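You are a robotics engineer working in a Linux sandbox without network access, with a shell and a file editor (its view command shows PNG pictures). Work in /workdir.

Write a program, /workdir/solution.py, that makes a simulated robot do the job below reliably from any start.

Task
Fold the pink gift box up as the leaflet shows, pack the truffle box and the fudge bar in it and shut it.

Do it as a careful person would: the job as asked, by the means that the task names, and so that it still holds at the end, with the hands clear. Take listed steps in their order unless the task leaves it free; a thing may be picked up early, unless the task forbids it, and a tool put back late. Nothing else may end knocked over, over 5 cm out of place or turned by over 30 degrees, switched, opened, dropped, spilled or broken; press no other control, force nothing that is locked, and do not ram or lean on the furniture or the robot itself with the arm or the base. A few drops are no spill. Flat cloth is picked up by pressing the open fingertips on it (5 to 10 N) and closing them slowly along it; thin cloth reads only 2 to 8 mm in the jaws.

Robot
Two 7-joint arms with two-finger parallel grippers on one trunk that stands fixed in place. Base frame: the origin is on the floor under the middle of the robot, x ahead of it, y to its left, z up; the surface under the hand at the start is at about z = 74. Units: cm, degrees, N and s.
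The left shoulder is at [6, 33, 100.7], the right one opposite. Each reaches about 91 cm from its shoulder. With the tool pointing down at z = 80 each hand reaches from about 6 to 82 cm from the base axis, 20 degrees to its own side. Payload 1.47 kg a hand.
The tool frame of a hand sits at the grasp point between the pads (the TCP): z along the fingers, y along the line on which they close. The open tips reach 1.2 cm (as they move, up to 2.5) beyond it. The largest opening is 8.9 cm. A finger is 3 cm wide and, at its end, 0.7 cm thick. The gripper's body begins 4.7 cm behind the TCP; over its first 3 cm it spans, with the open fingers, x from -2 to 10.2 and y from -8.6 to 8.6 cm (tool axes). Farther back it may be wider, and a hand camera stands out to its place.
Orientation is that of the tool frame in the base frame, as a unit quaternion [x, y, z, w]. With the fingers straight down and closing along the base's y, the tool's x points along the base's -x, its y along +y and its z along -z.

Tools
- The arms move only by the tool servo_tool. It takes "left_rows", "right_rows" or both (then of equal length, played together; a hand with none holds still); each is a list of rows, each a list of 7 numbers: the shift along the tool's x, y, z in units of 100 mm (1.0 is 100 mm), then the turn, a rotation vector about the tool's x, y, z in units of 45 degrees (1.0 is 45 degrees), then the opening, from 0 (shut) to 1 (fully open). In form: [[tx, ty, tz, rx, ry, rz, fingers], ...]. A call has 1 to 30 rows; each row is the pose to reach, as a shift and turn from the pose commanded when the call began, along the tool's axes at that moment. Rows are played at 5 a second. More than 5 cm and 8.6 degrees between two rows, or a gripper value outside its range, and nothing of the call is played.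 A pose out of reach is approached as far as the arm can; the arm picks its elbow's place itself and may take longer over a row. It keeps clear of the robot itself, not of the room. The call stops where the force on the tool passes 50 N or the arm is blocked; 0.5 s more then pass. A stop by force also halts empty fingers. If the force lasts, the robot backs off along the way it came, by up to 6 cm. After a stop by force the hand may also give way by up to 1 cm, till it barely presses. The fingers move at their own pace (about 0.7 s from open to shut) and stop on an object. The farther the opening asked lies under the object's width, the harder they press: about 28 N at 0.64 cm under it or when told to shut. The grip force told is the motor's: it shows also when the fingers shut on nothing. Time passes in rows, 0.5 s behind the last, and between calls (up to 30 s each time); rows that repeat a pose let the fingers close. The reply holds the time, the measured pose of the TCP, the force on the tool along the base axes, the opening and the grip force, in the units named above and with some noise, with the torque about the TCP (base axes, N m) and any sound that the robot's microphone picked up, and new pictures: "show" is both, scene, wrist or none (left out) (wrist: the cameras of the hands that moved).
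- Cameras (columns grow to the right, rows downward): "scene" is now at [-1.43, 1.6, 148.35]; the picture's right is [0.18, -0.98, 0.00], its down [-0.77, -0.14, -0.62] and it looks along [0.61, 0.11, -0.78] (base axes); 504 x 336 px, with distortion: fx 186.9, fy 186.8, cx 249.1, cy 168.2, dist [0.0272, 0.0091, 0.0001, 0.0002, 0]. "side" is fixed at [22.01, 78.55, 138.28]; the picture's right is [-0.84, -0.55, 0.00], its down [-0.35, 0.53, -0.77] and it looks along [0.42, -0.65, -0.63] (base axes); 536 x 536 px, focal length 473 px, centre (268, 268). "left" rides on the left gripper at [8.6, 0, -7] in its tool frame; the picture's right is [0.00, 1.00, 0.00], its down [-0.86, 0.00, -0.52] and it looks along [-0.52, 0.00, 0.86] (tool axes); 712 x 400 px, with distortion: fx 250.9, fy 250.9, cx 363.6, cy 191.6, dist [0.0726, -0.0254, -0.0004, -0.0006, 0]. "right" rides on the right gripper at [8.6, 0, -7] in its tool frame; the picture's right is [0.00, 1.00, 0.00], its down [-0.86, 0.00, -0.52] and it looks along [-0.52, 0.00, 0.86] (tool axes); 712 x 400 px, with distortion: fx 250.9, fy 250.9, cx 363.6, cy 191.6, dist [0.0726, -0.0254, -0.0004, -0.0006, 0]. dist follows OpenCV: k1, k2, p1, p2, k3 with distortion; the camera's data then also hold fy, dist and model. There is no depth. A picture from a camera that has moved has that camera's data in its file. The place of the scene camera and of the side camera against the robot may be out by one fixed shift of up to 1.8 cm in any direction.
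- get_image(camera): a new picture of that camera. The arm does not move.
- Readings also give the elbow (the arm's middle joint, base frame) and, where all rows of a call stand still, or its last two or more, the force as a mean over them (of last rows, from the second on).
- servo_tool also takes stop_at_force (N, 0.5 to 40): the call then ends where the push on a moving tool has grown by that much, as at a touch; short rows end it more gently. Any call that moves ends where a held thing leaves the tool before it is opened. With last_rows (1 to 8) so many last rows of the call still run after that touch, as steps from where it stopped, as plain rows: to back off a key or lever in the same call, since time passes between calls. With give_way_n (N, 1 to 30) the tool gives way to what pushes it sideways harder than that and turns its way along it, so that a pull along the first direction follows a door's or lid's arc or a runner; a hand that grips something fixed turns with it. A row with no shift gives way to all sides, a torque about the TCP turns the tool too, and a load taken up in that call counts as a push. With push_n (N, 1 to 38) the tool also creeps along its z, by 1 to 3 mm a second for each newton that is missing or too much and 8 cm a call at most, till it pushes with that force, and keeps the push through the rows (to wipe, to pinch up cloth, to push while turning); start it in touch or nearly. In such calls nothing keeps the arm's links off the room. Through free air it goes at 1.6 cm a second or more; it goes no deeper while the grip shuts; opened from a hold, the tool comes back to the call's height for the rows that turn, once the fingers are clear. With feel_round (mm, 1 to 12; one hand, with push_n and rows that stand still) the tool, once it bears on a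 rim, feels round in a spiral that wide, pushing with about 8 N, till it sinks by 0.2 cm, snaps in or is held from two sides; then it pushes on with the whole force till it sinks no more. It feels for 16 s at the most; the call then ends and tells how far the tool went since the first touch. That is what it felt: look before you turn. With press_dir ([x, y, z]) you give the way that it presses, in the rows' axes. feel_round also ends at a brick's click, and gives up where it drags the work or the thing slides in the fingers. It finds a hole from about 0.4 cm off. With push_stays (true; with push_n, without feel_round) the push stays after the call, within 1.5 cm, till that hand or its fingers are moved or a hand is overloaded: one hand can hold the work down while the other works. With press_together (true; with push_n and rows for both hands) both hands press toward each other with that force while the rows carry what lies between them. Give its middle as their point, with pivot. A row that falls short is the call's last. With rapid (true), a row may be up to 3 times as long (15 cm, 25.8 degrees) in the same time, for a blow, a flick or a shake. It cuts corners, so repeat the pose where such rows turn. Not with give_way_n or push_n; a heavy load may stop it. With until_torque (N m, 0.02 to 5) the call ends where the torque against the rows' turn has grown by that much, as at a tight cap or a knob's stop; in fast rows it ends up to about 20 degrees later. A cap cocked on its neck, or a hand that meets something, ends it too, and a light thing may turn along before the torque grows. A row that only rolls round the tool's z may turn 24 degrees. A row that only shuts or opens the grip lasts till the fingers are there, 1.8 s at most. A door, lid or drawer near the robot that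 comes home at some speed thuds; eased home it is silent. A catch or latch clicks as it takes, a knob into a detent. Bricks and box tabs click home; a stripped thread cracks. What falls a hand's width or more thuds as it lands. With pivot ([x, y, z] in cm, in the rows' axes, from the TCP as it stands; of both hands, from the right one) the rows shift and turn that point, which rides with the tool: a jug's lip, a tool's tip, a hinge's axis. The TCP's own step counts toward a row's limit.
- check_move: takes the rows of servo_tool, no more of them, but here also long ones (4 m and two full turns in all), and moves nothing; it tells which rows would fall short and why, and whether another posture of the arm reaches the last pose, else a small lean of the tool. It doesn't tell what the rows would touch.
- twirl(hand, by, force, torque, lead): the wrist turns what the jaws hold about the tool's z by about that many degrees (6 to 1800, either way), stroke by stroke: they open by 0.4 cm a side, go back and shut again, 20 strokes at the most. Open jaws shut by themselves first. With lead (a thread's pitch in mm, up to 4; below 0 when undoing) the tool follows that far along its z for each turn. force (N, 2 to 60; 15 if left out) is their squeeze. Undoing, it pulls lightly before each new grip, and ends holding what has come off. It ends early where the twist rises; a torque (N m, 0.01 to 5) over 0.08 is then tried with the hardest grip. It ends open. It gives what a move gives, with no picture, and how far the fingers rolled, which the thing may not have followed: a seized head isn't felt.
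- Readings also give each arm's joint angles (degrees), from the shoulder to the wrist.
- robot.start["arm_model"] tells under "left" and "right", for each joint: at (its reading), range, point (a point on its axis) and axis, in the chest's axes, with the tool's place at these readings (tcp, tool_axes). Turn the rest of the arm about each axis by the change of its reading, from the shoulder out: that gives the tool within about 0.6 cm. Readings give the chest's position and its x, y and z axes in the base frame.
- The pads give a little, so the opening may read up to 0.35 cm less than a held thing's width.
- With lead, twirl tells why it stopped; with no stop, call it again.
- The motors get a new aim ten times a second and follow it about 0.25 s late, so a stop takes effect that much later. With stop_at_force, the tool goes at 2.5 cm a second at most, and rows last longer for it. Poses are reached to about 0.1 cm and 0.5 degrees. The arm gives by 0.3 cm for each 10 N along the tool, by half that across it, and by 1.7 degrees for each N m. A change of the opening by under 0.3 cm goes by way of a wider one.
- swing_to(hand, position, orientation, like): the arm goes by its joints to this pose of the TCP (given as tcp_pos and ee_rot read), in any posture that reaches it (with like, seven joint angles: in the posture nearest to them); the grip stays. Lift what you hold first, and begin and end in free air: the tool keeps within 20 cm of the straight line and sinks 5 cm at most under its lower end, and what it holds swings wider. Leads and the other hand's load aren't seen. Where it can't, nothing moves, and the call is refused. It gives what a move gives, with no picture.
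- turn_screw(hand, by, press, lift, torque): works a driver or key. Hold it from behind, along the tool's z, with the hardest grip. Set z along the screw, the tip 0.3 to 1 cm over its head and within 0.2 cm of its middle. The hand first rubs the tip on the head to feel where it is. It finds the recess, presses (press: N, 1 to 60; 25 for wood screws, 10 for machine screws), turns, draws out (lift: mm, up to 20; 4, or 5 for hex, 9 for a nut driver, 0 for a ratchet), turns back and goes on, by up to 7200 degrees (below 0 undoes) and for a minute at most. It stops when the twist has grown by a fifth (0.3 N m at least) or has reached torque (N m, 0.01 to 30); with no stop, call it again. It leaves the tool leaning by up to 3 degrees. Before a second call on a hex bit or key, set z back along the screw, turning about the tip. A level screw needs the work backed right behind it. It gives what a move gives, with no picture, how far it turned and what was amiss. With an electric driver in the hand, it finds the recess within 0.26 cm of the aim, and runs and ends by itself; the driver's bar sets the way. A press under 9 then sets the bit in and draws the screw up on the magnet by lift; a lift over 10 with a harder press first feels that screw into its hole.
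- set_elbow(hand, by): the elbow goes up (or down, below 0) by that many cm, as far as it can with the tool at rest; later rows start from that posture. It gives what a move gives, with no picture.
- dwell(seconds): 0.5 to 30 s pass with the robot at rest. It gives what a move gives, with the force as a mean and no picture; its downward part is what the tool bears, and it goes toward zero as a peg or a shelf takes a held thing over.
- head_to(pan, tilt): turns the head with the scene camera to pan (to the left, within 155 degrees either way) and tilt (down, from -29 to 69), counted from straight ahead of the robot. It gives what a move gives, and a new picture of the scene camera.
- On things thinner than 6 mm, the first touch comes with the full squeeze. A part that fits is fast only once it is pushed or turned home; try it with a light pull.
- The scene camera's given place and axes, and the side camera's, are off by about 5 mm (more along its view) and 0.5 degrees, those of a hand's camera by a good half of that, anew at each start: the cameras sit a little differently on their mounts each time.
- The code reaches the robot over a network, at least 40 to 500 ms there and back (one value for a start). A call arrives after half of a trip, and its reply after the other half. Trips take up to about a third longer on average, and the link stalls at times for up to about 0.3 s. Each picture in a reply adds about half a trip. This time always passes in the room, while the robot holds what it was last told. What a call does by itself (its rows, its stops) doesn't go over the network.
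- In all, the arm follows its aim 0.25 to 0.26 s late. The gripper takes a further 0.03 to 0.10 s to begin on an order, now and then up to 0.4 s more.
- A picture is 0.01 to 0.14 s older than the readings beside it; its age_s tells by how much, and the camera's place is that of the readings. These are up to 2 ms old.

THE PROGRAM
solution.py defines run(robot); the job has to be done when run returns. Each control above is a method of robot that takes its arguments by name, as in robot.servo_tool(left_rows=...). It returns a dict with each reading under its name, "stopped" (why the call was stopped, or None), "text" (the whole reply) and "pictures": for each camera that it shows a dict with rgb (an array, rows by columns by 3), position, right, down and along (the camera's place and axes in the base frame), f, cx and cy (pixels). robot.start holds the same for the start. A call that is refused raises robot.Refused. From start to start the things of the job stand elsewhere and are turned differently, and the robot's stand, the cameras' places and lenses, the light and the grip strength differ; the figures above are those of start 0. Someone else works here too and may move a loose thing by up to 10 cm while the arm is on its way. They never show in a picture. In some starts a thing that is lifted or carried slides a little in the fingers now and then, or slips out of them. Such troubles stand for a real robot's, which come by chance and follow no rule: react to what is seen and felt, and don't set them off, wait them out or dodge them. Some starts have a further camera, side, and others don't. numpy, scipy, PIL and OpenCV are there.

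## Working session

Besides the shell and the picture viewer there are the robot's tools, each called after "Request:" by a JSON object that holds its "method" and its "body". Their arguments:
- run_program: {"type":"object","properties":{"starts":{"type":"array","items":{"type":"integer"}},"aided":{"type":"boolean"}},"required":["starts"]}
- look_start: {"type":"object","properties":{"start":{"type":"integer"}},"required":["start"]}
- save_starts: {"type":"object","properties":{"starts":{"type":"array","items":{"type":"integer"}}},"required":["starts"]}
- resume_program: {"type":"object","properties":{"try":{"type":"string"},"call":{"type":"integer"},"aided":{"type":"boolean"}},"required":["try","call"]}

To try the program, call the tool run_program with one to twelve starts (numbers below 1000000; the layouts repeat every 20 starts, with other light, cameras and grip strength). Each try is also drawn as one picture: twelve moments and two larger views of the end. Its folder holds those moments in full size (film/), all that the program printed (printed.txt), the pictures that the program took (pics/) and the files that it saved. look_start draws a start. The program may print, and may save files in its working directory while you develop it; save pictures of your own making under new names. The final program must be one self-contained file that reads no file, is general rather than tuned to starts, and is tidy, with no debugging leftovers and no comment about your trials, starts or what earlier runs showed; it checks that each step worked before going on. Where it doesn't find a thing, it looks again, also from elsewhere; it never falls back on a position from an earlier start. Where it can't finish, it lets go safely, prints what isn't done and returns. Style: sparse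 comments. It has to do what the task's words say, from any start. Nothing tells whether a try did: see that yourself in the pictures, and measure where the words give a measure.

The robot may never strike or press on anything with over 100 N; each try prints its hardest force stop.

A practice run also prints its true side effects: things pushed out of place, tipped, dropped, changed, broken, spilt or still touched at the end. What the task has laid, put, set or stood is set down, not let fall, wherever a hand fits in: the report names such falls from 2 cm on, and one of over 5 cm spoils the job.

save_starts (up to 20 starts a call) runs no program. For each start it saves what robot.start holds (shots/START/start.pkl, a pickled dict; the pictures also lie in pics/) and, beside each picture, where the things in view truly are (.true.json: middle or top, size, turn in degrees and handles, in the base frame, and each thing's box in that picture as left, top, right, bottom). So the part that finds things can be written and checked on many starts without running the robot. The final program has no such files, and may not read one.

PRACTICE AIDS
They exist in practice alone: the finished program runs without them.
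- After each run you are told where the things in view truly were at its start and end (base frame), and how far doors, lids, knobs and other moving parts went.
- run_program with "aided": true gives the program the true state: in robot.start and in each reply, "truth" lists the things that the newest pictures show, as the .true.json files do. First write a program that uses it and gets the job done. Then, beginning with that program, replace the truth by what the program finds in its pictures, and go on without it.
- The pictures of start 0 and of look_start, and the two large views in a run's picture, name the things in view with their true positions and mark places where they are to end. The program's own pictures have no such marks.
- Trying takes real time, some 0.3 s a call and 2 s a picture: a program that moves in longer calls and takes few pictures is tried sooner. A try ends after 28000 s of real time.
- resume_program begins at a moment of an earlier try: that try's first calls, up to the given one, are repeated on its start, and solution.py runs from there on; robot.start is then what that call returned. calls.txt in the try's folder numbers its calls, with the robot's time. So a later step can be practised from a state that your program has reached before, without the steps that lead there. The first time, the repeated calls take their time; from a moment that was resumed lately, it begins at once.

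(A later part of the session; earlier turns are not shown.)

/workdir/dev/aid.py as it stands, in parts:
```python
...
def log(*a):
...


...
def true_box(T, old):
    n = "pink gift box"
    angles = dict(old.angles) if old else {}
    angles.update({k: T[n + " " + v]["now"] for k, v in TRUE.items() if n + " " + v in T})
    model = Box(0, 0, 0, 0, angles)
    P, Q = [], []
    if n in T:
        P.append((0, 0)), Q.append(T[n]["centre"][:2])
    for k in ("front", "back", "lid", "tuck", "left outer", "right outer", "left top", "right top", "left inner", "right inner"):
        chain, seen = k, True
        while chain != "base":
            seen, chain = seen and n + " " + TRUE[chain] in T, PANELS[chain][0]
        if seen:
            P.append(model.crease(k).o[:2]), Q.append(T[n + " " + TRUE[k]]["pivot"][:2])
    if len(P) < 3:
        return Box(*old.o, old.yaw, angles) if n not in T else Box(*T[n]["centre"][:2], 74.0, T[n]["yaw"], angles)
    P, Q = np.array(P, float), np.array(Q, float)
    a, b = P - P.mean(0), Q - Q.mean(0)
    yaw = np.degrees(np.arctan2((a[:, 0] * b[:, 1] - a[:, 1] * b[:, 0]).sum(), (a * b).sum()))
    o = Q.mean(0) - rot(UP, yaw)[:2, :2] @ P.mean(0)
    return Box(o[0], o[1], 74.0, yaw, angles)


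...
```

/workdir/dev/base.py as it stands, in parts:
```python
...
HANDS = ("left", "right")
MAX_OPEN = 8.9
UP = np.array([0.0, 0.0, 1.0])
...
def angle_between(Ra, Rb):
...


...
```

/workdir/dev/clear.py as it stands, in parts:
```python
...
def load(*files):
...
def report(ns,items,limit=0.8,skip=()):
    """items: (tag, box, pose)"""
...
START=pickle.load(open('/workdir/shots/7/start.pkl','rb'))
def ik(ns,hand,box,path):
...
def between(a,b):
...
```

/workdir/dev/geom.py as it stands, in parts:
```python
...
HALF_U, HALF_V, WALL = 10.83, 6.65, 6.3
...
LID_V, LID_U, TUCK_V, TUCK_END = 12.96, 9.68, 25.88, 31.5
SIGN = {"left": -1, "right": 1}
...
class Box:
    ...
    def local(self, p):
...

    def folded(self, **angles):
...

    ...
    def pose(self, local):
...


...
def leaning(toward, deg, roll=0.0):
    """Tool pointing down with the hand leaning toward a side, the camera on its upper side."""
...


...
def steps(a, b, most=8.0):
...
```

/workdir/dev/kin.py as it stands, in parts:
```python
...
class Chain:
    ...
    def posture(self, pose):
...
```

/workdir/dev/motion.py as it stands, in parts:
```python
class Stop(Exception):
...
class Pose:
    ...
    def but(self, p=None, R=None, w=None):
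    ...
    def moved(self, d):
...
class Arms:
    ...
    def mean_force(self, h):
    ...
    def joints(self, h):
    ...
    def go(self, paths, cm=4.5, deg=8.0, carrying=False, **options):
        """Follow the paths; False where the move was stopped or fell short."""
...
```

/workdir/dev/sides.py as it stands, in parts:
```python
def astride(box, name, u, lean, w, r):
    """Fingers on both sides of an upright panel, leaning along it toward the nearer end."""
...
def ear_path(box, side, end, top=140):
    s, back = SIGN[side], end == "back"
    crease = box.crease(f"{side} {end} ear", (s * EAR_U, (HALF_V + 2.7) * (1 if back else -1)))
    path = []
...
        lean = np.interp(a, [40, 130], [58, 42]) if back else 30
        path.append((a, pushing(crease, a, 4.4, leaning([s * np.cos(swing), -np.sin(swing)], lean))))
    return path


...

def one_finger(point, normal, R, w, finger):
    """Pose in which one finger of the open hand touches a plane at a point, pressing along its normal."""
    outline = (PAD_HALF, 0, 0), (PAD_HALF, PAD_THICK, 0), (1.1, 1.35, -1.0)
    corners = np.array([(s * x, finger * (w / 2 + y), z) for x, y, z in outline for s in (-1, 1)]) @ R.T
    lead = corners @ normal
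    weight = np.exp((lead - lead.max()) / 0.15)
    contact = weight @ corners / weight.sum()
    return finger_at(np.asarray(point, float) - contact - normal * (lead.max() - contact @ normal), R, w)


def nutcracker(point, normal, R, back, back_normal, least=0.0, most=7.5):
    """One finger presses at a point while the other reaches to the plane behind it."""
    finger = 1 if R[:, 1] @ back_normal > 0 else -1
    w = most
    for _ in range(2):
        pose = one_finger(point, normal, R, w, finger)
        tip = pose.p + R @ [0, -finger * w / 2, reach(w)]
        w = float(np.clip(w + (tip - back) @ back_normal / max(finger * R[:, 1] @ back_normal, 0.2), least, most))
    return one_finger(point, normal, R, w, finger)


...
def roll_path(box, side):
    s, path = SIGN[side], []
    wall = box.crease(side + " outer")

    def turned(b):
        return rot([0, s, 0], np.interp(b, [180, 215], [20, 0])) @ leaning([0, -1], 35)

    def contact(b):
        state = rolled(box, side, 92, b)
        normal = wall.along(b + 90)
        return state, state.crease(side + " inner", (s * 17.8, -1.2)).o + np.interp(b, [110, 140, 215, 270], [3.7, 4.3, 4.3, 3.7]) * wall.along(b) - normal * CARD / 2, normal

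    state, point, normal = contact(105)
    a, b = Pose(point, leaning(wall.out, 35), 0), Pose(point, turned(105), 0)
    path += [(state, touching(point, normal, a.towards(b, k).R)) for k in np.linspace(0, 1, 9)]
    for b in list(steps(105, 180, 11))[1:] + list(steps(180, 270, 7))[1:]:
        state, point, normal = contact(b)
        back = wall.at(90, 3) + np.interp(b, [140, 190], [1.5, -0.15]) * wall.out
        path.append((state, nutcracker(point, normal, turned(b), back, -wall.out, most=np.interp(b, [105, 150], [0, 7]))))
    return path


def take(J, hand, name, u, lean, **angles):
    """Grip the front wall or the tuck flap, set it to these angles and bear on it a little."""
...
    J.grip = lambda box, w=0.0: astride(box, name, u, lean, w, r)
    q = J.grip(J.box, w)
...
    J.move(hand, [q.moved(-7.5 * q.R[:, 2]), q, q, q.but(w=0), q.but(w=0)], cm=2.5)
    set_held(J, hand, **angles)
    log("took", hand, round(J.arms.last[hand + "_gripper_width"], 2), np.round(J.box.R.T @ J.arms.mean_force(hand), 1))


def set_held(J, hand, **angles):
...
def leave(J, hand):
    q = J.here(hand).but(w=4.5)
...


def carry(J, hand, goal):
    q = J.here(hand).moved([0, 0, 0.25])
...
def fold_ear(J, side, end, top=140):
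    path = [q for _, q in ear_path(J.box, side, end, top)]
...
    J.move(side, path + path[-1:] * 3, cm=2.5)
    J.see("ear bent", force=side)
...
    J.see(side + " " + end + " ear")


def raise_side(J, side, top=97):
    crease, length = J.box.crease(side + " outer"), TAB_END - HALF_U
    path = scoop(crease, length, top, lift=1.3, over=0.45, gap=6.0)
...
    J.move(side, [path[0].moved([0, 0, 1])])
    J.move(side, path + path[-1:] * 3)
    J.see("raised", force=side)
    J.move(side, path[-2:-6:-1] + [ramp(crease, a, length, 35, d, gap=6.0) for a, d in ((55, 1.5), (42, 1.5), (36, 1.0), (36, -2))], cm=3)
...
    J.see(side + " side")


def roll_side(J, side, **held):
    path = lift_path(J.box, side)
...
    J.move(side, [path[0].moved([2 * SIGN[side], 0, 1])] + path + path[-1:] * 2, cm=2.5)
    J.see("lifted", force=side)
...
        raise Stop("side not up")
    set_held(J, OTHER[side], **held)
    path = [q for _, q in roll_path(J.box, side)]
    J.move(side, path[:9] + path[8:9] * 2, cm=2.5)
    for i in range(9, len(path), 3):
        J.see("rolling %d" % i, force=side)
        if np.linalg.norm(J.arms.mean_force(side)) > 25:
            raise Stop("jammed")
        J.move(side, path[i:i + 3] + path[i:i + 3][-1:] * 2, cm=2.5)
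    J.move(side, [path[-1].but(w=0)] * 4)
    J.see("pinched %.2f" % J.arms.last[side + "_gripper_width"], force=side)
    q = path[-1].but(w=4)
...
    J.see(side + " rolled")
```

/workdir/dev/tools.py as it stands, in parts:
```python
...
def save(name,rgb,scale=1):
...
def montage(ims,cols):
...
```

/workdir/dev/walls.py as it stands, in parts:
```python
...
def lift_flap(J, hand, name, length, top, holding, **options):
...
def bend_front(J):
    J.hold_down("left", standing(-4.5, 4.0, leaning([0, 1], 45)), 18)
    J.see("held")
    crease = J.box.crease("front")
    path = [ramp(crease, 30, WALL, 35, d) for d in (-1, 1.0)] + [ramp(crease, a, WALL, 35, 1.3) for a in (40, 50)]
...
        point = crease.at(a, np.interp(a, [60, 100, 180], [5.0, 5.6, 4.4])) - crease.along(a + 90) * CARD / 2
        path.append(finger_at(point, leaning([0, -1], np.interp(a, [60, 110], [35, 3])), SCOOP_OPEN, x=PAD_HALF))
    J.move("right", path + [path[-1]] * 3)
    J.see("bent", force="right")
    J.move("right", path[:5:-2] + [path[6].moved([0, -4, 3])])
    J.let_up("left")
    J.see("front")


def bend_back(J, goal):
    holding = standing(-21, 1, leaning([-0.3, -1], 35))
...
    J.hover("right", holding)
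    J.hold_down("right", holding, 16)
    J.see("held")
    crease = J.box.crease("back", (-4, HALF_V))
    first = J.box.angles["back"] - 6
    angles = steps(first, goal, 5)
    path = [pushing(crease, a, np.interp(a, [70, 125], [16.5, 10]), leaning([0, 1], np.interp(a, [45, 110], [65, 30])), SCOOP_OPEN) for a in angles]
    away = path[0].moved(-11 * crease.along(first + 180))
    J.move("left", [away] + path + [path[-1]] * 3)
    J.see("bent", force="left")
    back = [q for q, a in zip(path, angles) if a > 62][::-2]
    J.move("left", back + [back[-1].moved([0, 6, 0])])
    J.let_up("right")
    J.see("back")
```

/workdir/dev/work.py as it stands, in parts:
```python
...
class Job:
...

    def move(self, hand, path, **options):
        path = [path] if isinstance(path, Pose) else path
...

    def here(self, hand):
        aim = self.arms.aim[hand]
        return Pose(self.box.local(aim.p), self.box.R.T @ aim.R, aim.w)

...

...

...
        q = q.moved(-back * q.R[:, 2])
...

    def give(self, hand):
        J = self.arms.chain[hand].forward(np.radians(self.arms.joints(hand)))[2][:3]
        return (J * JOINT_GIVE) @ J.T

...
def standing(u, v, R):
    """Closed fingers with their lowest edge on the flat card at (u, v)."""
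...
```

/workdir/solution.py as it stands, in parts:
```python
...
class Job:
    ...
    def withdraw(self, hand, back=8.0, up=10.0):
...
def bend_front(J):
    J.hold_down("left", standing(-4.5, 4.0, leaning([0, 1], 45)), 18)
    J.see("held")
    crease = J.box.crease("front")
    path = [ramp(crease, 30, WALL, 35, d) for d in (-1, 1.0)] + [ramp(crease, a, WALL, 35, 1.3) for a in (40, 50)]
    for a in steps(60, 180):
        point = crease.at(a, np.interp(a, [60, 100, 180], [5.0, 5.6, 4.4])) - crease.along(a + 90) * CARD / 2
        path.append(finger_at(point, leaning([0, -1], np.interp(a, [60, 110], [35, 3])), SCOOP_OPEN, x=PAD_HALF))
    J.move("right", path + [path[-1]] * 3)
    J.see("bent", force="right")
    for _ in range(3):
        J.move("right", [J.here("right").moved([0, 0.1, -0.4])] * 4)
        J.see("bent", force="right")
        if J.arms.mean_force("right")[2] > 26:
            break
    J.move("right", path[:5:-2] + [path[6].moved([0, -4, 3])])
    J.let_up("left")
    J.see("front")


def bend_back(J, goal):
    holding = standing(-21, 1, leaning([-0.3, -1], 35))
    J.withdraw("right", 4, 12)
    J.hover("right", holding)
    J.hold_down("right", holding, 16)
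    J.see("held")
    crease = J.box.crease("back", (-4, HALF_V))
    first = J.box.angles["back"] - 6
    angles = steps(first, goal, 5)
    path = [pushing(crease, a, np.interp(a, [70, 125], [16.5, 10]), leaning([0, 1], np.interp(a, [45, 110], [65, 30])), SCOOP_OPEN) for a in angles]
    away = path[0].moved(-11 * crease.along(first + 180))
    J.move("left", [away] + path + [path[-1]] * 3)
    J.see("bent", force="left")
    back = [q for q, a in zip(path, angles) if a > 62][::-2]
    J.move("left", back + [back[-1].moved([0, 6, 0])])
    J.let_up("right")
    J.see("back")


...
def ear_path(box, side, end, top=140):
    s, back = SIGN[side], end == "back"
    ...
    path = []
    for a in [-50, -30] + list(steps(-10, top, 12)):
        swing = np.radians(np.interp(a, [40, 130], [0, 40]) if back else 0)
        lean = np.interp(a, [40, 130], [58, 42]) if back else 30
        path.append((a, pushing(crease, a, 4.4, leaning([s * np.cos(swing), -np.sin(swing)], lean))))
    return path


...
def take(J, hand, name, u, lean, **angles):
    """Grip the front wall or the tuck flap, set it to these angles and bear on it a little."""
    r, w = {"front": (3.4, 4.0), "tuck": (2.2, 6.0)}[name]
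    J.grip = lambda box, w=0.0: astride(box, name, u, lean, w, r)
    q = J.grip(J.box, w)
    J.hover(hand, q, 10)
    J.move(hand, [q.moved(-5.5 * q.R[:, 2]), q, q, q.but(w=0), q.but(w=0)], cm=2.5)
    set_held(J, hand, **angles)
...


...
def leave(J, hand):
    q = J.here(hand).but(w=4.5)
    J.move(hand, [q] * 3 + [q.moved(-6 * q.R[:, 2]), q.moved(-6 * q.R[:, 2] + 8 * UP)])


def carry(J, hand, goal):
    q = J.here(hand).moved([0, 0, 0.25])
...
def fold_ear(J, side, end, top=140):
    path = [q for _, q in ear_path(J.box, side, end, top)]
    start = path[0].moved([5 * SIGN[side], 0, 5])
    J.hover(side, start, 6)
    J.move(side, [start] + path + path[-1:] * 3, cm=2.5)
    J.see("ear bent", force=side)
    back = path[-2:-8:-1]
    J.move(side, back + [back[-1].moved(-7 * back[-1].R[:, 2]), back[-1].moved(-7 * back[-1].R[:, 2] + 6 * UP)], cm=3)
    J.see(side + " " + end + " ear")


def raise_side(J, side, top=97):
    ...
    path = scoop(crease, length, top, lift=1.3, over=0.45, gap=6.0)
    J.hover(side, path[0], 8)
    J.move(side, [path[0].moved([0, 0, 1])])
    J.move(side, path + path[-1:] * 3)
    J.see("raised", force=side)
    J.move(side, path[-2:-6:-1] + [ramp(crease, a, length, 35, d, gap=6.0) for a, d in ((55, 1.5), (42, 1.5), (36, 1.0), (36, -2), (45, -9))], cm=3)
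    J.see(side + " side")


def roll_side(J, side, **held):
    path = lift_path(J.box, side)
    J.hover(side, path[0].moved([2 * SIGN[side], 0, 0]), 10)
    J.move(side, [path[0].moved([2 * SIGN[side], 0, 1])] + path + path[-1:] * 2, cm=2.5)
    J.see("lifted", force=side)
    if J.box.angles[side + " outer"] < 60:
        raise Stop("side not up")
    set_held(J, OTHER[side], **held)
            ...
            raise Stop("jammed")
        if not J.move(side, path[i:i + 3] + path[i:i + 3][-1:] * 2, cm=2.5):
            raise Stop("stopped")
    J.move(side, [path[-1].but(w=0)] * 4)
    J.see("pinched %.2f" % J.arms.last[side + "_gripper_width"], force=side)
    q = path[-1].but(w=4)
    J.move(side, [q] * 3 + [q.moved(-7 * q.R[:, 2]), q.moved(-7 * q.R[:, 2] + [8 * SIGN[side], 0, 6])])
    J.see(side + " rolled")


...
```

```bash
cd /workdir/dev
python3 - <<'E'
s=open('work.py').read()
a=s.index("    def move(self"); b=s.index("    def give(")
s=s[:a]+'''    def move(self, hand, path, **options):
        path = [path] if isinstance(path, Pose) else path
        if not self.arms.go({hand: [self.box.pose(q) for q in path]}, **options):
            raise Stop(f"the {hand} hand was held up")

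    def here(self, hand):
        aim = self.arms.aim[hand]
        return Pose(self.box.local(aim.p), self.box.R.T @ aim.R, aim.w)

    def hover(self, hand, pose, back=6.0, up=5.0):
        self.move(hand, pose.moved(up * UP - back * pose.R[:, 2]), cm=4.8, deg=8.4)

    def lookout(self, hand):
        """A pose on the hand's own side, clear of the box, from which its camera sees the box."""
        side = [0, -SIGN[hand]]
        return Pose(self.box.o + [-4, 26 * side[1], 22], leaning(side, 52), MAX_OPEN)

    def park(self, hand, back=6.0, up=5.0):
        arms, goal = self.arms, self.lookout(hand)
        q = arms.aim[hand]
        q = q.moved(-back * q.R[:, 2])
        if not arms.go({hand: [q, q.moved(up * UP), goal, goal]}, cm=4.8, deg=8.4):
            raise Stop(f"the {hand} hand was held up")
        if np.abs(np.degrees(arms.chain[hand].posture(goal)[0]) - arms.joints(hand)).max() > 35:
            log("   reposture", hand, np.round(arms.joints(hand)))
            arms.swing(hand, goal)

'''+s[b:]
open('work.py','w').write(s)
s=open('walls.py').read()
s=s.replace("for a in steps(60, 180):","for a in steps(60, 171):")
a=s.index("    for _ in range(3):\n        J.move(\"right\""); b=s.index('    J.move("right", path[:5:-2]')
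s=s[:a]+s[b:]
s=s.replace('''    J.withdraw("right", 4, 12)
''','''    J.move("right", J.here("right").moved([0, -2, 10]))
''')
open('walls.py','w').write(s)
s=open('sides.py').read()
s=s.replace('''    for a in [-50, -30] + list(steps(-10, top, 12)):
        swing = np.radians(np.interp(a, [40, 130], [0, 40]) if back else 0)
''','''    for a in steps(-40 if back else -80, top, 12):
        swing = np.radians(np.interp(a, [40, 130], [0, 40]) if back else np.interp(a, [-80, 10], [65, 0]))
''')
s=s.replace('''    r, w = {"front": (3.4, 4.0), "tuck": (2.2, 6.0)}[name]''','''    r, w = {"front": (3.4, 4.0), "lid": (8.6, 7.0)}[name]''')
s=s.replace("J.hover(hand, q, 10)\n    J.move(hand, [q.moved(-5.5 * q.R[:, 2]), q, q,","J.hover(hand, q, 9, 2)\n    J.move(hand, [q.moved(-7.5 * q.R[:, 2]), q, q,")
s=s.replace('''    J.move(hand, [q] * 3 + [q.moved(-6 * q.R[:, 2]), q.moved(-6 * q.R[:, 2] + 8 * UP)])


''','''    J.move(hand, [q] * 3)
    J.park(hand, 8, 3)


''')
s=s.replace('''    start = path[0].moved([5 * SIGN[side], 0, 5])
    J.hover(side, start, 6)
    J.move(side, [start] + path''','''    J.hover(side, path[0], 8, 2)
    J.move(side, path''')
s=s.replace('''    back = path[-2:-8:-1]
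    J.move(side, back + [back[-1].moved(-7 * back[-1].R[:, 2]), back[-1].moved(-7 * back[-1].R[:, 2] + 6 * UP)], cm=3)
''','''    J.move(side, path[-2:-int(top / 23) - 3:-1], cm=3)
    J.park(side, 7, 3)
''')
s=s.replace('''J.hover(side, path[0], 8)
    J.move(side, [path[0].moved([0, 0, 1])])
    J.move(side, path +''','''J.hover(side, path[0], 0, 6)
    J.move(side, [path[0].moved([0, 0, 1])])
    J.move(side, path +''')
s=s.replace('''(36, -2), (45, -9))], cm=3)
''','''(36, -2))], cm=3)
    J.park(side, 3, 3)
''')
s=s.replace("J.hover(side, path[0].moved([2 * SIGN[side], 0, 0]), 10)","J.hover(side, path[0].moved([2 * SIGN[side], 0, 0]), 4, 3)")
s=s.replace('''        if not J.move(side, path[i:i + 3] + path[i:i + 3][-1:] * 2, cm=2.5):
            raise Stop("stopped")
''','''        J.move(side, path[i:i + 3] + path[i:i + 3][-1:] * 2, cm=2.5)
''')
s=s.replace('''    J.move(side, [q] * 3 + [q.moved(-7 * q.R[:, 2]), q.moved(-7 * q.R[:, 2] + [8 * SIGN[side], 0, 6])])
''','''    J.move(side, [q] * 3)
    J.park(side, 7, 2)
''')
s=s.replace('''if J.box.angles[side + " outer"] < 60:''','''if J.box.angles[side + " outer"] < 75:''')
open('sides.py','w').write(s)
E
cat > e10.py <<'E'


@guarded
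def run(J):
    bend_front(J)
    J.park("left"), J.park("right")
    J.see("parked")
    lift_flap(J, "left", "back", TUCK_END - HALF_V, 72, standing(0, 0.5, leaning([0, -1], 25)), lift=1.5, over=0.4)
    if J.box.angles["back"] < 20:
        return
    bend_back(J, 140)
    J.park("left"), J.park("right")
    J.see("A")
    take(J, "right", "front", 4, 0, front=88)
    carry(J, "right", Box(47, 27, 74, -90))
    leave(J, "right")
    J.park("left", 0, 0)
    J.see("carried")
    take(J, "left", "front", -5, 35, front=88)
    fold_ear(J, "right", "back")
    fold_ear(J, "right", "front", 168)
    leave(J, "left")
    J.see("left")
    take(J, "right", "front", 5, 35, front=88)
    fold_ear(J, "left", "back")
    fold_ear(J, "left", "front", 168)
    set_held(J, "right", front=80)
    raise_side(J, "left")
    leave(J, "right")
    J.see("left")
    take(J, "left", "front", -5, 35, front=80)
    raise_side(J, "right")
    set_held(J, "left", front=91)
    leave(J, "left")
    J.see("left")
    take(J, "left", "lid", -8.8, 84, back=68)
    J.see("held")
    roll_side(J, "right", back=91, lid=J.box.angles["lid"] + 2)
    leave(J, "left")
    J.see("left")
    take(J, "right", "front", 5, 35, front=89)
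    roll_side(J, "left", front=89)
    leave(J, "right")
    J.see("left")
E
cat > t1.py <<'E'
from clear import *
ns=load('base.py','kin.py','motion.py','geom.py','work.py','sides.py'); globals().update({k:v for k,v in ns.items() if k[0]!='_'})
b=Box(47,27,74,-90,{'front':88,'back':60,'lid':0,'right back ear':72,'right front ear':-40,'left outer':47,'left back ear':72})
P=ear_path(b,'right','front',168)
report(ns,[(round(a),b.folded(**{'right front ear':max(a,-40)}),p) for a,p in P[:4]+P[-2:]],limit=1.0)
q=P[0][1]; report(ns,[('in',b,q.moved(k*(2*UP-8*q.R[:,2]))) for k in (.3,.6)],limit=1.5)
print('holder gap',min(between(astride(b,'front',-5,35,0,3.4),p) for a,p in P))
for h in HANDS: print(h,ik(ns,h,b,[p for a,p in ear_path(b,h,'front',168)]))
H=[(a,b.folded(back=a),astride(b.folded(back=a),'lid',-8.8,84,w,8.6)) for a,w in ((58,7),(70,0),(91,0))]
report(ns,H,limit=1.5); print(ik(ns,'left',b,[p for *_,p in H]))
class J: box=b
for h in HANDS: print(h,np.round(np.degrees(Chain(START,h).posture(Job.lookout(J,h))[0])))
E
python3 t1.py; ./build.sh base.py kin.py motion.py geom.py work.py walls.py sides.py table.py aid.py e10.py
```

```text
-80 w0.0 
-68 w0.0 
-56 w0.0 
-45 w0.0 pad+/rfe:0.3 link+/rfe:0.9
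156 w0.0 pad-/rfe:0.0 link-/front:0.1 link-/rfe:0.4 pad+/base:0.7 pad-/base:0.7 pad+/rfe:0.9 pad+/table:1.0 pad-/table:1.0
168 w0.0 pad-/rfe:0.0 link-/front:0.0 link-/rfe:0.0 pad+/base:0.7 pad-/base:0.7 pad-/front:0.9 pad+/table:1.0 pad-/table:1.0
in w0.0 
in w0.0 
holder gap 3.569344710787411
left miss 0.0  lo [-46, 4, -24, 104, -136, -64, 11] hi [-7, 43, -1, 170, -80, -29, 27]
right miss 0.0  lo [5, 25, -21, 107, -57, -10, -90] hi [75, 37, 43, 135, 49, 19, 87]
58 w7.0 body/lw:0.9
70 w0.0 pad+/lid:0.0 pad+/lw:0.0 pad-/lid:0.0 pad-/lw:0.0 link+/lw:0.0 link-/lw:0.1 body/lw:0.9
91 w0.0 pad+/lid:0.0 pad+/lw:0.0 pad-/lid:0.0 pad-/lw:0.0 link-/lw:0.0 link+/lw:0.1 body/li:0.8 body/lw:0.9
miss 0.0  lo [-41, 43, 9, 69, 56, 103, -144] hi [-36, 61, 10, 97, 57, 107, -101]
left [ -51.   20.    4.  101.   32.  101. -143.]
right [  30.   -4.   -1.  135.   73.   46. -114.]
```

```bash
cd /workdir/dev; python3 - <<'E'
s=open('sides.py').read()
s=s.replace("np.interp(a, [40, 130], [0, 40]) if back else np.interp(a, [-80, 10], [65, 0]))","np.interp(a, [40, 130], [0, 40]) if back else 0)")
s=s.replace("if back else 30\n","if back else np.interp(a, [-50, 20], [0, 22])\n")
s=s.replace("(HALF_V + 2.7) * (1 if back else -1)","HALF_V + 2.7 if back else -HALF_V - 3.7")
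s=s.replace('{"front": (3.4, 4.0), "lid": (8.6, 7.0)}','{"front": (3.4, 4.0), "lid": (9.0, 7.0)}')
open('sides.py','w').write(s)
E
python3 t1.py | head -12; ./build.sh base.py kin.py motion.py geom.py work.py walls.py sides.py table.py aid.py e10.py
```

```text
-80 w0.0 
-68 w0.0 
-56 w0.0 
-45 w0.0 pad+/rfe:0.3
156 w0.0 pad-/rfe:0.0 pad+/rfe:0.9
168 w0.0 pad-/rfe:0.0 link-/front:0.7 link-/rfe:0.7 pad-/front:0.9
in w0.0 
in w0.0 
holder gap 1.8707527490725997
left miss 0.0  lo [-27, -14, -2, 138, 0, 29, -138] hi [-7, 9, 2, 164, 34, 46, -97]
right miss 0.0  lo [41, 24, 0, 100, 0, 20, -71] hi [60, 36, 9, 123, 33, 47, -30]
58 w7.0 body/lw:0.9
```

Request:
{"method": "resume_program", "body": {"try": "020_start7", "call": 62, "aided": true}}

```text
start 7: the program ran to its end; ended at 408 s after 228 calls; force stops 0; side effects: gift front is still touched; gift right inner is still touched; picture: runs/024_start7/film.png
truly, at the start (base frame, cm): pink gift box middle [48.2, 17.1, 74.1], turned -87.0 degrees; truffle box middle [61.8, -11.3, 76.1], turned 131.0 degrees; pink gift box inside top [48.6, 17.2, 74.3], turned -87.0 degrees; fudge bar middle [54.0, -19.0, 76.1], turned 138.0 degrees; pink gift box left front ear middle [37.7, 30.0, 74.1], turned to -0.0 degrees (shut 90.0, open 0.0); pink gift box left outer wall middle [47.4, 31.1, 74.1], turned to 0.0 degrees (shut 90.0, open 0.0); pink gift box right inner wall middle [49.5, -3.7, 74.1], turned to 0.0 degrees (shut 90.0, open 0.0); pink gift box left wall top middle [47.2, 34.6, 74.1], turned to 0.0 degrees (shut 90.0, open 0.0); marble slab middle [57.9, -15.2, 74.6], turned 135.0 degrees; pink gift box front wall middle [38.4, 16.6, 74.1], turned to 0.0 degrees (shut 90.0, open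 0.0); pink gift box left inner wall middle [47.0, 38.0, 74.1], turned to 0.0 degrees (shut 90.0, open 0.0); pink gift box right wall top middle [49.3, -0.3, 74.1], turned to 0.0 degrees (shut 90.0, open 0.0); pink gift box left back ear middle [57.1, 31.2, 74.1], turned to 0.0 degrees (shut 90.0, open 0.0); pink gift box right front ear middle [39.4, 3.1, 74.1], turned to -0.0 degrees (shut 90.0, open 0.0); pink gift box right outer wall middle [49.0, 3.2, 74.1], turned to 0.0 degrees (shut 90.0, open 0.0); pink gift box back wall middle [58.0, 17.7, 74.1], turned to -0.0 degrees (shut 90.0, open 0.0)
truly, at the end (base frame, cm): pink gift box middle [46.3, 24.6, 74.1], turned -86.0 degrees; pink gift box inside top [46.7, 24.6, 74.3], turned -86.0 degrees; fudge bar middle [54.0, -19.0, 76.1], turned 138.0 degrees; pink gift box front wall middle [39.3, 24.1, 77.3], turned to 83.4 degrees (shut 90.0, open 0.0); pink gift box right inner wall middle [46.8, 17.4, 80.3], turned to 42.5 degrees (shut 90.0, open 0.0); pink gift box right front ear middle [43.0, 13.8, 77.5], turned to 89.6 degrees (shut 90.0, open 0.0); pink gift box right outer wall middle [47.0, 13.7, 77.3], turned to 89.7 degrees (shut 90.0, open 0.0); pink gift box left inner wall middle [45.6, 36.6, 81.0], turned to 64.2 degrees (shut 90.0, open 0.0); pink gift box left wall top middle [45.4, 39.4, 79.4], turned to 40.2 degrees (shut 90.0, open 0.0); pink gift box right back ear middle [52.3, 17.1, 77.3], turned to 152.0 degrees (shut 90.0, open 0.0); pink gift box left lid wing middle [53.3, 37.1, 87.1], turned to 1.3 degrees (shut 90.0, open 0.0); pink gift box back wall middle [53.3, 25.0, 77.3], turned to 84.9 degrees (shut 90.0, open 0.0); pink gift box left front ear middle [41.7, 34.9, 77.5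], turned to 87.1 degrees (shut 90.0, open 0.0); pink gift box left outer wall middle [45.5, 37.4, 76.6], turned to 50.3 degrees (shut 90.0, open 0.0); pink gift box lid middle [54.1, 25.0, 86.9], turned to 0.1 degrees (shut 90.0, open 0.0); pink gift box right lid wing middle [54.8, 13.0, 87.1], turned to 0.2 degrees (shut 90.0, open 0.0)
truly, parts that move: pink gift box left front ear turns from 90 (shut) to 0 (open) degrees: -0 at the start, -68.1 to 163.4 on the way, 87.1 at the end; pink gift box left outer wall turns from 90 (shut) to 0 (open) degrees: 0 at the start, -0.3 to 90.4 on the way, 50.3 at the end; pink gift box right inner wall turns from 90 (shut) to 0 (open) degrees: 0 at the start, 0 to 66.5 on the way, 42.5 at the end; pink gift box left wall top turns from 90 (shut) to 0 (open) degrees: 0 at the start, -0.3 to 72.2 on the way, 40.2 at the end; pink gift box front wall turns from 90 (shut) to 0 (open) degrees: 0 at the start, 0 to 158.5 on the way, 83.4 at the end; pink gift box left inner wall turns from 90 (shut) to 0 (open) degrees: 0 at the start, 0 to 109.6 on the way, 64.2 at the end; pink gift box right wall top turns from 90 (shut) to 0 (open) degrees: 0 at the start, 0 to 98.5 on the way, 57.7 at the end; pink gift box left back ear turns from 90 (shut) to 0 (open) degrees: 0 at the start, -2.5 to 135.4 on the way, 89.3 at the end
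```

```bash
cd /workdir/dev; ./lg 1 200
```

```text
== 024_start7/
start [t=86] front=33
press {'left': [2.9, -2.7, 15.6]}
held [t=94] 
bent [t=100] front=158 Lfe=-68 Rfe=-68 moved [0.0, 0.2] 0.4 f[-4.2, -9.9, 20.1]
front [t=104] front=82 Lfe=-32 Rfe=-32
parked [t=110] 
press {'right': [0.5, 1.1, 18.1]}
held [t=123] 
scooped [t=133] back=62 lid=12 tuck=4 moved [-0.0, -0.2] 0.0 f[-0.4, 0.8, -0.0]
lifted back [t=138] back=24 lid=0 tuck=1
press {'right': [2.0, 3.8, 13.4]}
held [t=149] 
bent [t=158] back=136 lid=8 Lbe=-2 Rbe=-2 moved [-0.0, -0.2] -0.5 f[-0.0, 2.7, 1.5]
back [t=162] back=66 lid=1 Lbe=-1 Rbe=-1
A [t=168] 
took right 0.27 [-0.9 -0.5  4. ]
carried [t=188]  moved [-0.2, 0.1] 0.2
took left 0.26 [0.5 0.  1.9]
ear bent [t=201] back=62 Rbe=134 moved [-0.1, 0.1] 0.1 f[0.7, -0.0, 0.3]
right back ear [t=206] back=60 Rbe=71
ear bent [t=215] Rfe=164 f[0.2, 0.7, 0.1]
right front ear [t=219] Rfe=87
left [t=223] 
took right 0.27 [-0.1  0.   0.3]
ear bent [t=238] Lbe=135 moved [0.2, 0.1] -0.3 tilt 1 f[-0.7, -0.1, 0.2]
left back ear [t=243] back=58 Lbe=73 tilt 1
ear bent [t=252] Lfe=163 tilt 1 f[-0.3, 0.8, 0.1]
left front ear [t=256] Lfe=87 tilt 1
raised [t=269] Lo=90 Lt=7 Lfe=90 Lbe=90 Li=6 moved [0.2, 0.0] -0.2 tilt 1 f[-0.7, 0.3, 0.3]
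left side [t=273] Lo=45 Lt=1 Lfe=87 Lbe=73 Li=1 tilt 1
left [t=278] 
took left 0.32 [ 0.4 -0.5  3.3]
raised [t=294] Ro=90 Rt=8 Rfe=90 Rbe=92 Ri=7 f[0.9, 0.3, 0.3]
   reposture right [-66.  29. 101. 138.  41.  24. -96.]
right side [t=303] Ro=45 Rt=1 Rfe=87 Rbe=71 Ri=1
left [t=309]  moved [0.1, 0.2] 0.1
took left 0.35 [0.1 0.4 1.5]
held [t=317] back=65 lid=2 moved [-0.1, -0.2] 0.1
lifted [t=322] Ro=91 Rt=8 Rfe=92 Rbe=92 Ri=7 moved [-0.2, -0.1] -0.8 f[1.5, -0.2, -0.2]
rolling 9 [t=330] lid=7 Lbe=84 Rt=6 Rfe=90 Rbe=90 Ri=5 moved [-0.2, -0.4] -0.5 f[0.7, -0.2, -0.1]
rolling 12 [t=332] Rt=29 Lw=2 Ri=13 moved [-0.2, -0.3] -1.6 f[1.2, 0.4, 1.9]
rolling 15 [t=334] front=83 Rt=59 Ri=16 f[1.3, -0.0, 1.8]
rolling 18 [t=336] Rt=75 Ri=21 f[5.9, -1.4, 5.5]
   ! {'right': 0.1} stopped in row 5 (right hand): the held thing left the tool; the commanded pose is now the measured one
rolling 21 [t=340] front=85 back=89 Rt=94 Ri=24 moved [-0.1, 0.1] 0.4 f[5.3, -2.3, 4.5]
rolling 24 [t=342] Rt=98 Ri=42 moved [-0.2, 0.1] -0.1 f[5.5, -1.2, 7.3]
rolling 27 [t=344] Ri=61 f[5.6, 2.5, 9.9]
pinched 2.00 [t=347] Rt=95 Ri=66 moved [0.1, -0.4] -1.0 f[2.6, 6.9, 19.4]
   reposture right [  -7.   22.   28.  114. -120.  -46.   64.]
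right rolled [t=359] Lo=40 Rt=56 Lw=1 Ri=36 moved [0.4, 0.3] 1.7
left [t=363] lid=1 Lbe=73 Ro=50 Rfe=87 Rbe=71 moved [-0.6, -0.5] 6.7
took right 3.02 [-4.3 -2.  18.2]
lifted [t=376] front=84 back=85 Lo=85 Lt=3 Lfe=89 Lbe=89 Ro=90 Rfe=90 Rbe=153 Li=2 Ri=45 moved [1.6, -0.2] 0.1 f[-0.6, 0.3, -0.1]
rolling 9 [t=382] front=83 Lo=83 moved [1.9, 0.1] -0.9 f[-0.7, -0.1, -0.0]
rolling 12 [t=384] Lo=90 Lt=29 Lfe=90 Lbe=90 Li=14 f[-1.6, -0.4, 2.2]
rolling 15 [t=386] Lt=60 f[-1.8, 0.5, 2.4]
rolling 18 [t=389] Lt=66 Li=33 f[-3.0, 1.2, 3.4]
rolling 21 [t=391] Lt=71 Li=51 f[-1.1, 0.3, 2.4]
   ! {'left': 0.2} stopped in row 5 (left hand): the held thing left the tool; the commanded pose is now the measured one
rolling 24 [t=394] Li=73 moved [0.2, 0.0] 0.2 f[-2.4, 1.9, 2.9]
rolling 27 [t=396] Lt=72 Li=95 f[-4.4, 1.6, 3.7]
pinched 0.98 [t=404] Lt=70 Li=110 moved [0.0, -0.2] 0.6 f[-6.9, 7.2, 5.4]
   ! {'left': 10.4} left hand out of reach, approached as far as the arm can: row 9 (row 9: joint 2, 7 at its end (1 is at the shoulder); short by 0.6 cm and 3.0 degrees)
STOP the left hand was held up
```

```bash
cd /workdir/dev
cat > pic.py <<'E'
import sys,glob,re
from tools import *
run=sorted(glob.glob('/workdir/runs/%s*'%sys.argv[1]))[-1]
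calls=[(int(l.split()[0]),float(l.split()[1])) for l in open(run+'/calls.txt') if l.split()[0].isdigit()]
ims=[]
for spec in sys.argv[3:]:
    t,cam,*crop=spec.split(':')
    fs=glob.glob(run+'/pics/*_%s.png'%cam)
    def when(f):
        j=json.load(open(f[:-4]+'.json')); return j.get('time_s',j.get('t'))
    f=min(fs,key=lambda f:abs(when(f)-float(t)))
    im=cv2.imread(f)[:,:,::-1]
    if crop:
        x0,y0,x1,y1=map(int,crop[0].split(',')); im=im[y0:y1,x0:x1]
    print(f,when(f)); ims.append(im)
save('a.png',montage(ims,2),float(sys.argv[2]))
E
ls ../runs/024_start7/pics | head -3; head -c 600 ../runs/024_start7/pics/$(ls ../runs/024_start7/pics | grep json | head -1)
```

```text
077_right.json
077_right.png
078_left.json
{"position": [49.41, 4.64, 90.35], "right": [0.9899, -0.1414, 0.0003], "down": [-0.1411, -0.988, -0.063], "along": [0.0092, 0.0623, -0.998], "f": 250.9, "cx": 363.6, "cy": 191.6, "fy": 250.9, "dist": [0.0726, -0.0254, -0.0004, -0.0006, 0], "model": "radial", "age_s": 0.049}
```

```bash
cd /workdir/dev; python3 - <<'E'
s=open('pic.py').read()
s=s.replace("j=json.load(open(f[:-4]+'.json')); return j.get('time_s',j.get('t'))","return dict(calls).get(int(os.path.basename(f).split('_')[0]),-99)")
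open('pic.py','w').write(s)
E
python3 pic.py 024 1.3 344:right:150,0,600,330 347:right:150,0,600,330 347:left:150,0,600,330 404:left:150,0,600,330; grep -n -E " 34[4-8]\.[0-9] s" ../runs/024_start7/calls.txt
```

```text
/workdir/runs/024_start7/pics/239_right.png 344.2
/workdir/runs/024_start7/pics/244_right.png 347.4
/workdir/runs/024_start7/pics/243_left.png 347.3
/workdir/runs/024_start7/pics/288_left.png 404.3
238:238 344.1 s servo_tool
239:239 344.2 s get_image
240:240 344.4 s get_image
241:241 345.8 s servo_tool
242:242 347.2 s servo_tool
243:243 347.3 s get_image
244:244 347.4 s get_image
245:245 348.7 s servo_tool
```

View /workdir/pics/a.png

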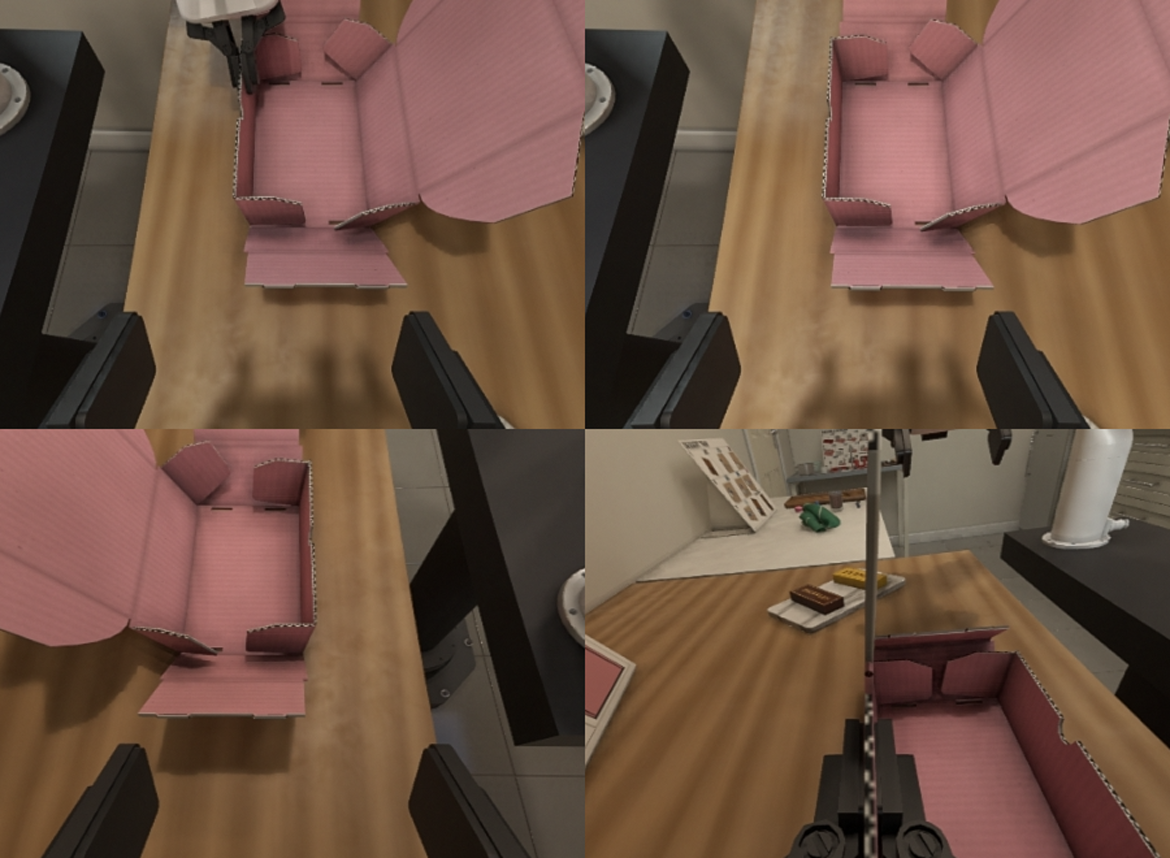

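```bash
cd /workdir/dev; cat > pic.py <<'E'
import sys,glob,re
from tools import *
def pictures(tag):
    run=sorted(glob.glob('/workdir/runs/%s*'%tag))[-1]
    calls=[(int(l.split()[0]),float(l.split()[1])) for l in open(run+'/calls.txt') if l.split()[0].isdigit() and ('get_image' in l or 'head_to' in l)]
    fs=sorted(glob.glob(run+'/pics/*.png'),key=lambda f:int(os.path.basename(f).split('_')[0]))
    return [(t,n,f) for (n,t),f in zip(calls[::-1],fs[::-1])][::-1]
if __name__=='__main__':
    P=pictures(sys.argv[1]); ims=[]
    for spec in sys.argv[3:]:
        t,cam,*crop=spec.split(':')
        tt,n,f=min([p for p in P if p[2].endswith(cam+'.png')],key=lambda p:abs(p[0]-float(t)))
        im=cv2.imread(f)[:,:,::-1]
        if crop:
            x0,y0,x1,y1=map(int,crop[0].split(',')); im=im[y0:y1,x0:x1]
        print(os.path.basename(f),tt,'call',n); ims.append(im)
    save('a.png',montage(ims,2),float(sys.argv[2]))
E
python3 pic.py 024 1.8 347:right:230,100,530,340 347:left:330,130,630,370 404:left:200,100,500,340 404:right:200,0,500,240
```

```text
282_right.png 347.4 call 244
281_left.png 347.3 call 243
328_left.png 404.1 call 287
329_right.png 404.3 call 288
```

View /workdir/pics/a.png

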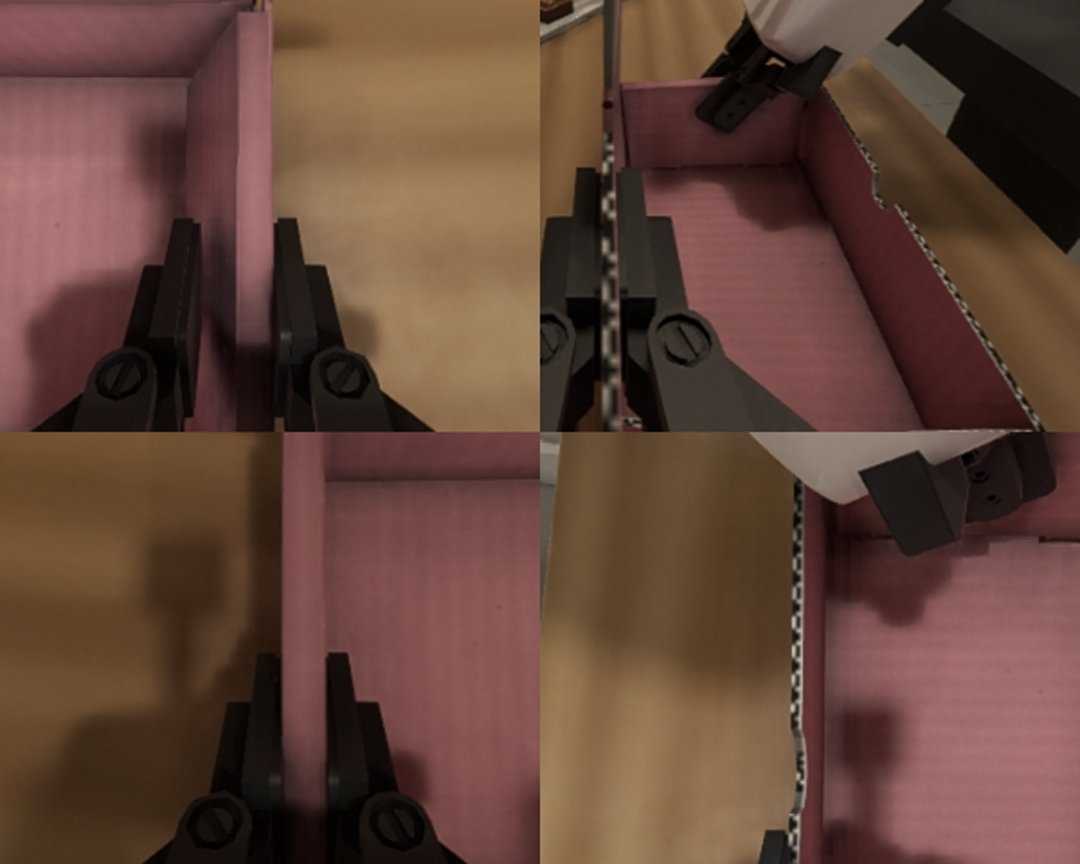

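```bash
cd /workdir/dev; python3 - <<'E'
s=open('work.py').read()
a=s.index("        if not arms.go({hand: [q, q.moved(up * UP), goal"); b=s.index("    def give(")
s=s[:a]+'''        end = goal if angle_between(q.R, goal.R) < 65 else goal.but(R=q.R)
        if not arms.go({hand: [q, q.moved(up * UP), end, end]}, cm=4.8, deg=8.4):
            raise Stop(f"the {hand} hand was held up")
        if end is not goal or np.abs(np.degrees(arms.chain[hand].posture(goal)[0]) - arms.joints(hand)).max() > 35:
            log("   reposture", hand, np.round(arms.joints(hand)))
            arms.swing(hand, goal)

'''+s[b:]
open('work.py','w').write(s)
s=open('sides.py').read()
s=s.replace('''    corners = np.array([(s * x, finger * (w / 2 + y), z) for x, y, z in outline for s in (-1, 1)]) @ R.T
''','''    corners = np.array([(s * x, finger * (w / 2 + y), z) for x, y, z in outline for s in edges]) @ R.T
''').replace("def one_finger(point, normal, R, w, finger):","def one_finger(point, normal, R, w, finger, edges):")
s=s.replace("least=0.0, most=7.5):","least=0.0, most=7.5, edges=(-1, 1)):").replace("one_finger(point, normal, R, w, finger)\n","one_finger(point, normal, R, w, finger, edges)\n")
s=s.replace("most=np.interp(b, [105, 150], [0, 7]))))","most=np.interp(b, [105, 150], [0, 7]), edges=(-1,))))")
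s=s.replace("np.interp(b, [110, 140, 215, 270], [3.7, 4.3, 4.3, 3.7])","np.interp(b, [110, 140, 215, 240, 270], [3.7, 4.3, 4.6, 4.5, 3.5])")
s=s.replace("(s * 17.8, -1.2)","(s * 17.8, -1.6)")
a=s.index("    J.move(side, path[:9] + path[8:9]")
s=s[:a]+'''    J.move(side, path[:9] + path[8:9] * 2, cm=2.5)
    for i, j in ((9, 18), (18, 24), (24, 26), (26, 28), (28, 30)):
        J.move(side, path[i:j] + path[i:j][-1:] * 2, cm=2.5)
        J.see("rolled %d w%.2f" % (j, J.arms.last[side + "_gripper_width"]), force=side)
        if np.linalg.norm(J.arms.mean_force(side)) > 25:
            raise Stop("jammed")
    for w, z in ((0, 0.2), (1.3, 0.2), (0, 0.2), (0, -0.2), (0, -0.6), (1.6, -0.6)):
        J.move(side, [path[-1].but(w=w).moved([0, 0, z])] * 4)
        J.see("pinched %.2f" % J.arms.last[side + "_gripper_width"], force=side)
    J.move(side, [path[-1].but(w=4)] * 3)
    J.park(side, 7, 2)
    J.see(side + " rolled")
    if J.box.angles[side + " outer"] < 80:
        raise Stop("not latched")
'''
open('sides.py','w').write(s)
E
cat > e10.py <<'E'


@guarded
def run(J):
    take(J, "left", "lid", -8.8, 84, back=68)
    J.see("held")
    roll_side(J, "right", back=91, lid=J.box.angles["lid"] + 2)
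    leave(J, "left")
    J.see("left")
    take(J, "right", "front", 5, 35, front=89)
    roll_side(J, "left", front=89)
    leave(J, "right")
    J.see("left")
E
cat > t1.py <<'E'
from clear import *
ns=load('base.py','kin.py','motion.py','geom.py','work.py','sides.py'); globals().update({k:v for k,v in ns.items() if k[0]!='_'})
b=Box(47,27,74,-90,{'front':88,'back':90,'lid':2,'right back ear':90,'right front ear':90})
P=roll_path(b,'right'); print(len(P))
for i,(s,p) in list(enumerate(P))[8::2]+[(0,P[-1])]: print(i,np.round(p.p,1),end=' '); report(ns,[(round(s.angles['right top']+s.angles['right inner']),s,p)],limit=1.6,skip=('right front ear','right back ear','right top','right inner','right outer'))
E
python3 t1.py; ./build.sh base.py kin.py motion.py geom.py work.py walls.py sides.py table.py aid.py e10.py;  grep -n -E " 30[89]\.[0-9] s" ../runs/024_start7/calls.txt
```

```text
29
8 [11.5 -1.8 12.7] 13 w0.0 
10 [11.3 -1.8 12.3] 34 w3.3 
12 [10.4 -1.7 11. ] 56 w4.9 
14 [ 9.5 -1.6  9.5] 77 w5.3 
16 [ 8.9 -1.7  8.4] 95 w5.0 
18 [ 8.6 -1.7  7.7] 109 w4.8 
20 [ 8.4 -1.7  7. ] 123 w4.5 
22 [ 8.8 -1.8  6.2] 136 w3.8 
24 [ 9.2 -1.8  5.6] 150 w2.9 body/front:1.5
26 [ 9.8 -1.8  5.6] 164 w1.8 body/front:1.5
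28 [10.2 -1.8  5.9] 178 w0.9 
0 [10.2 -1.8  5.9] 178 w0.9 
206:206 309.4 s servo_tool
207:207 309.6 s get_image
208:208 309.7 s get_image
```

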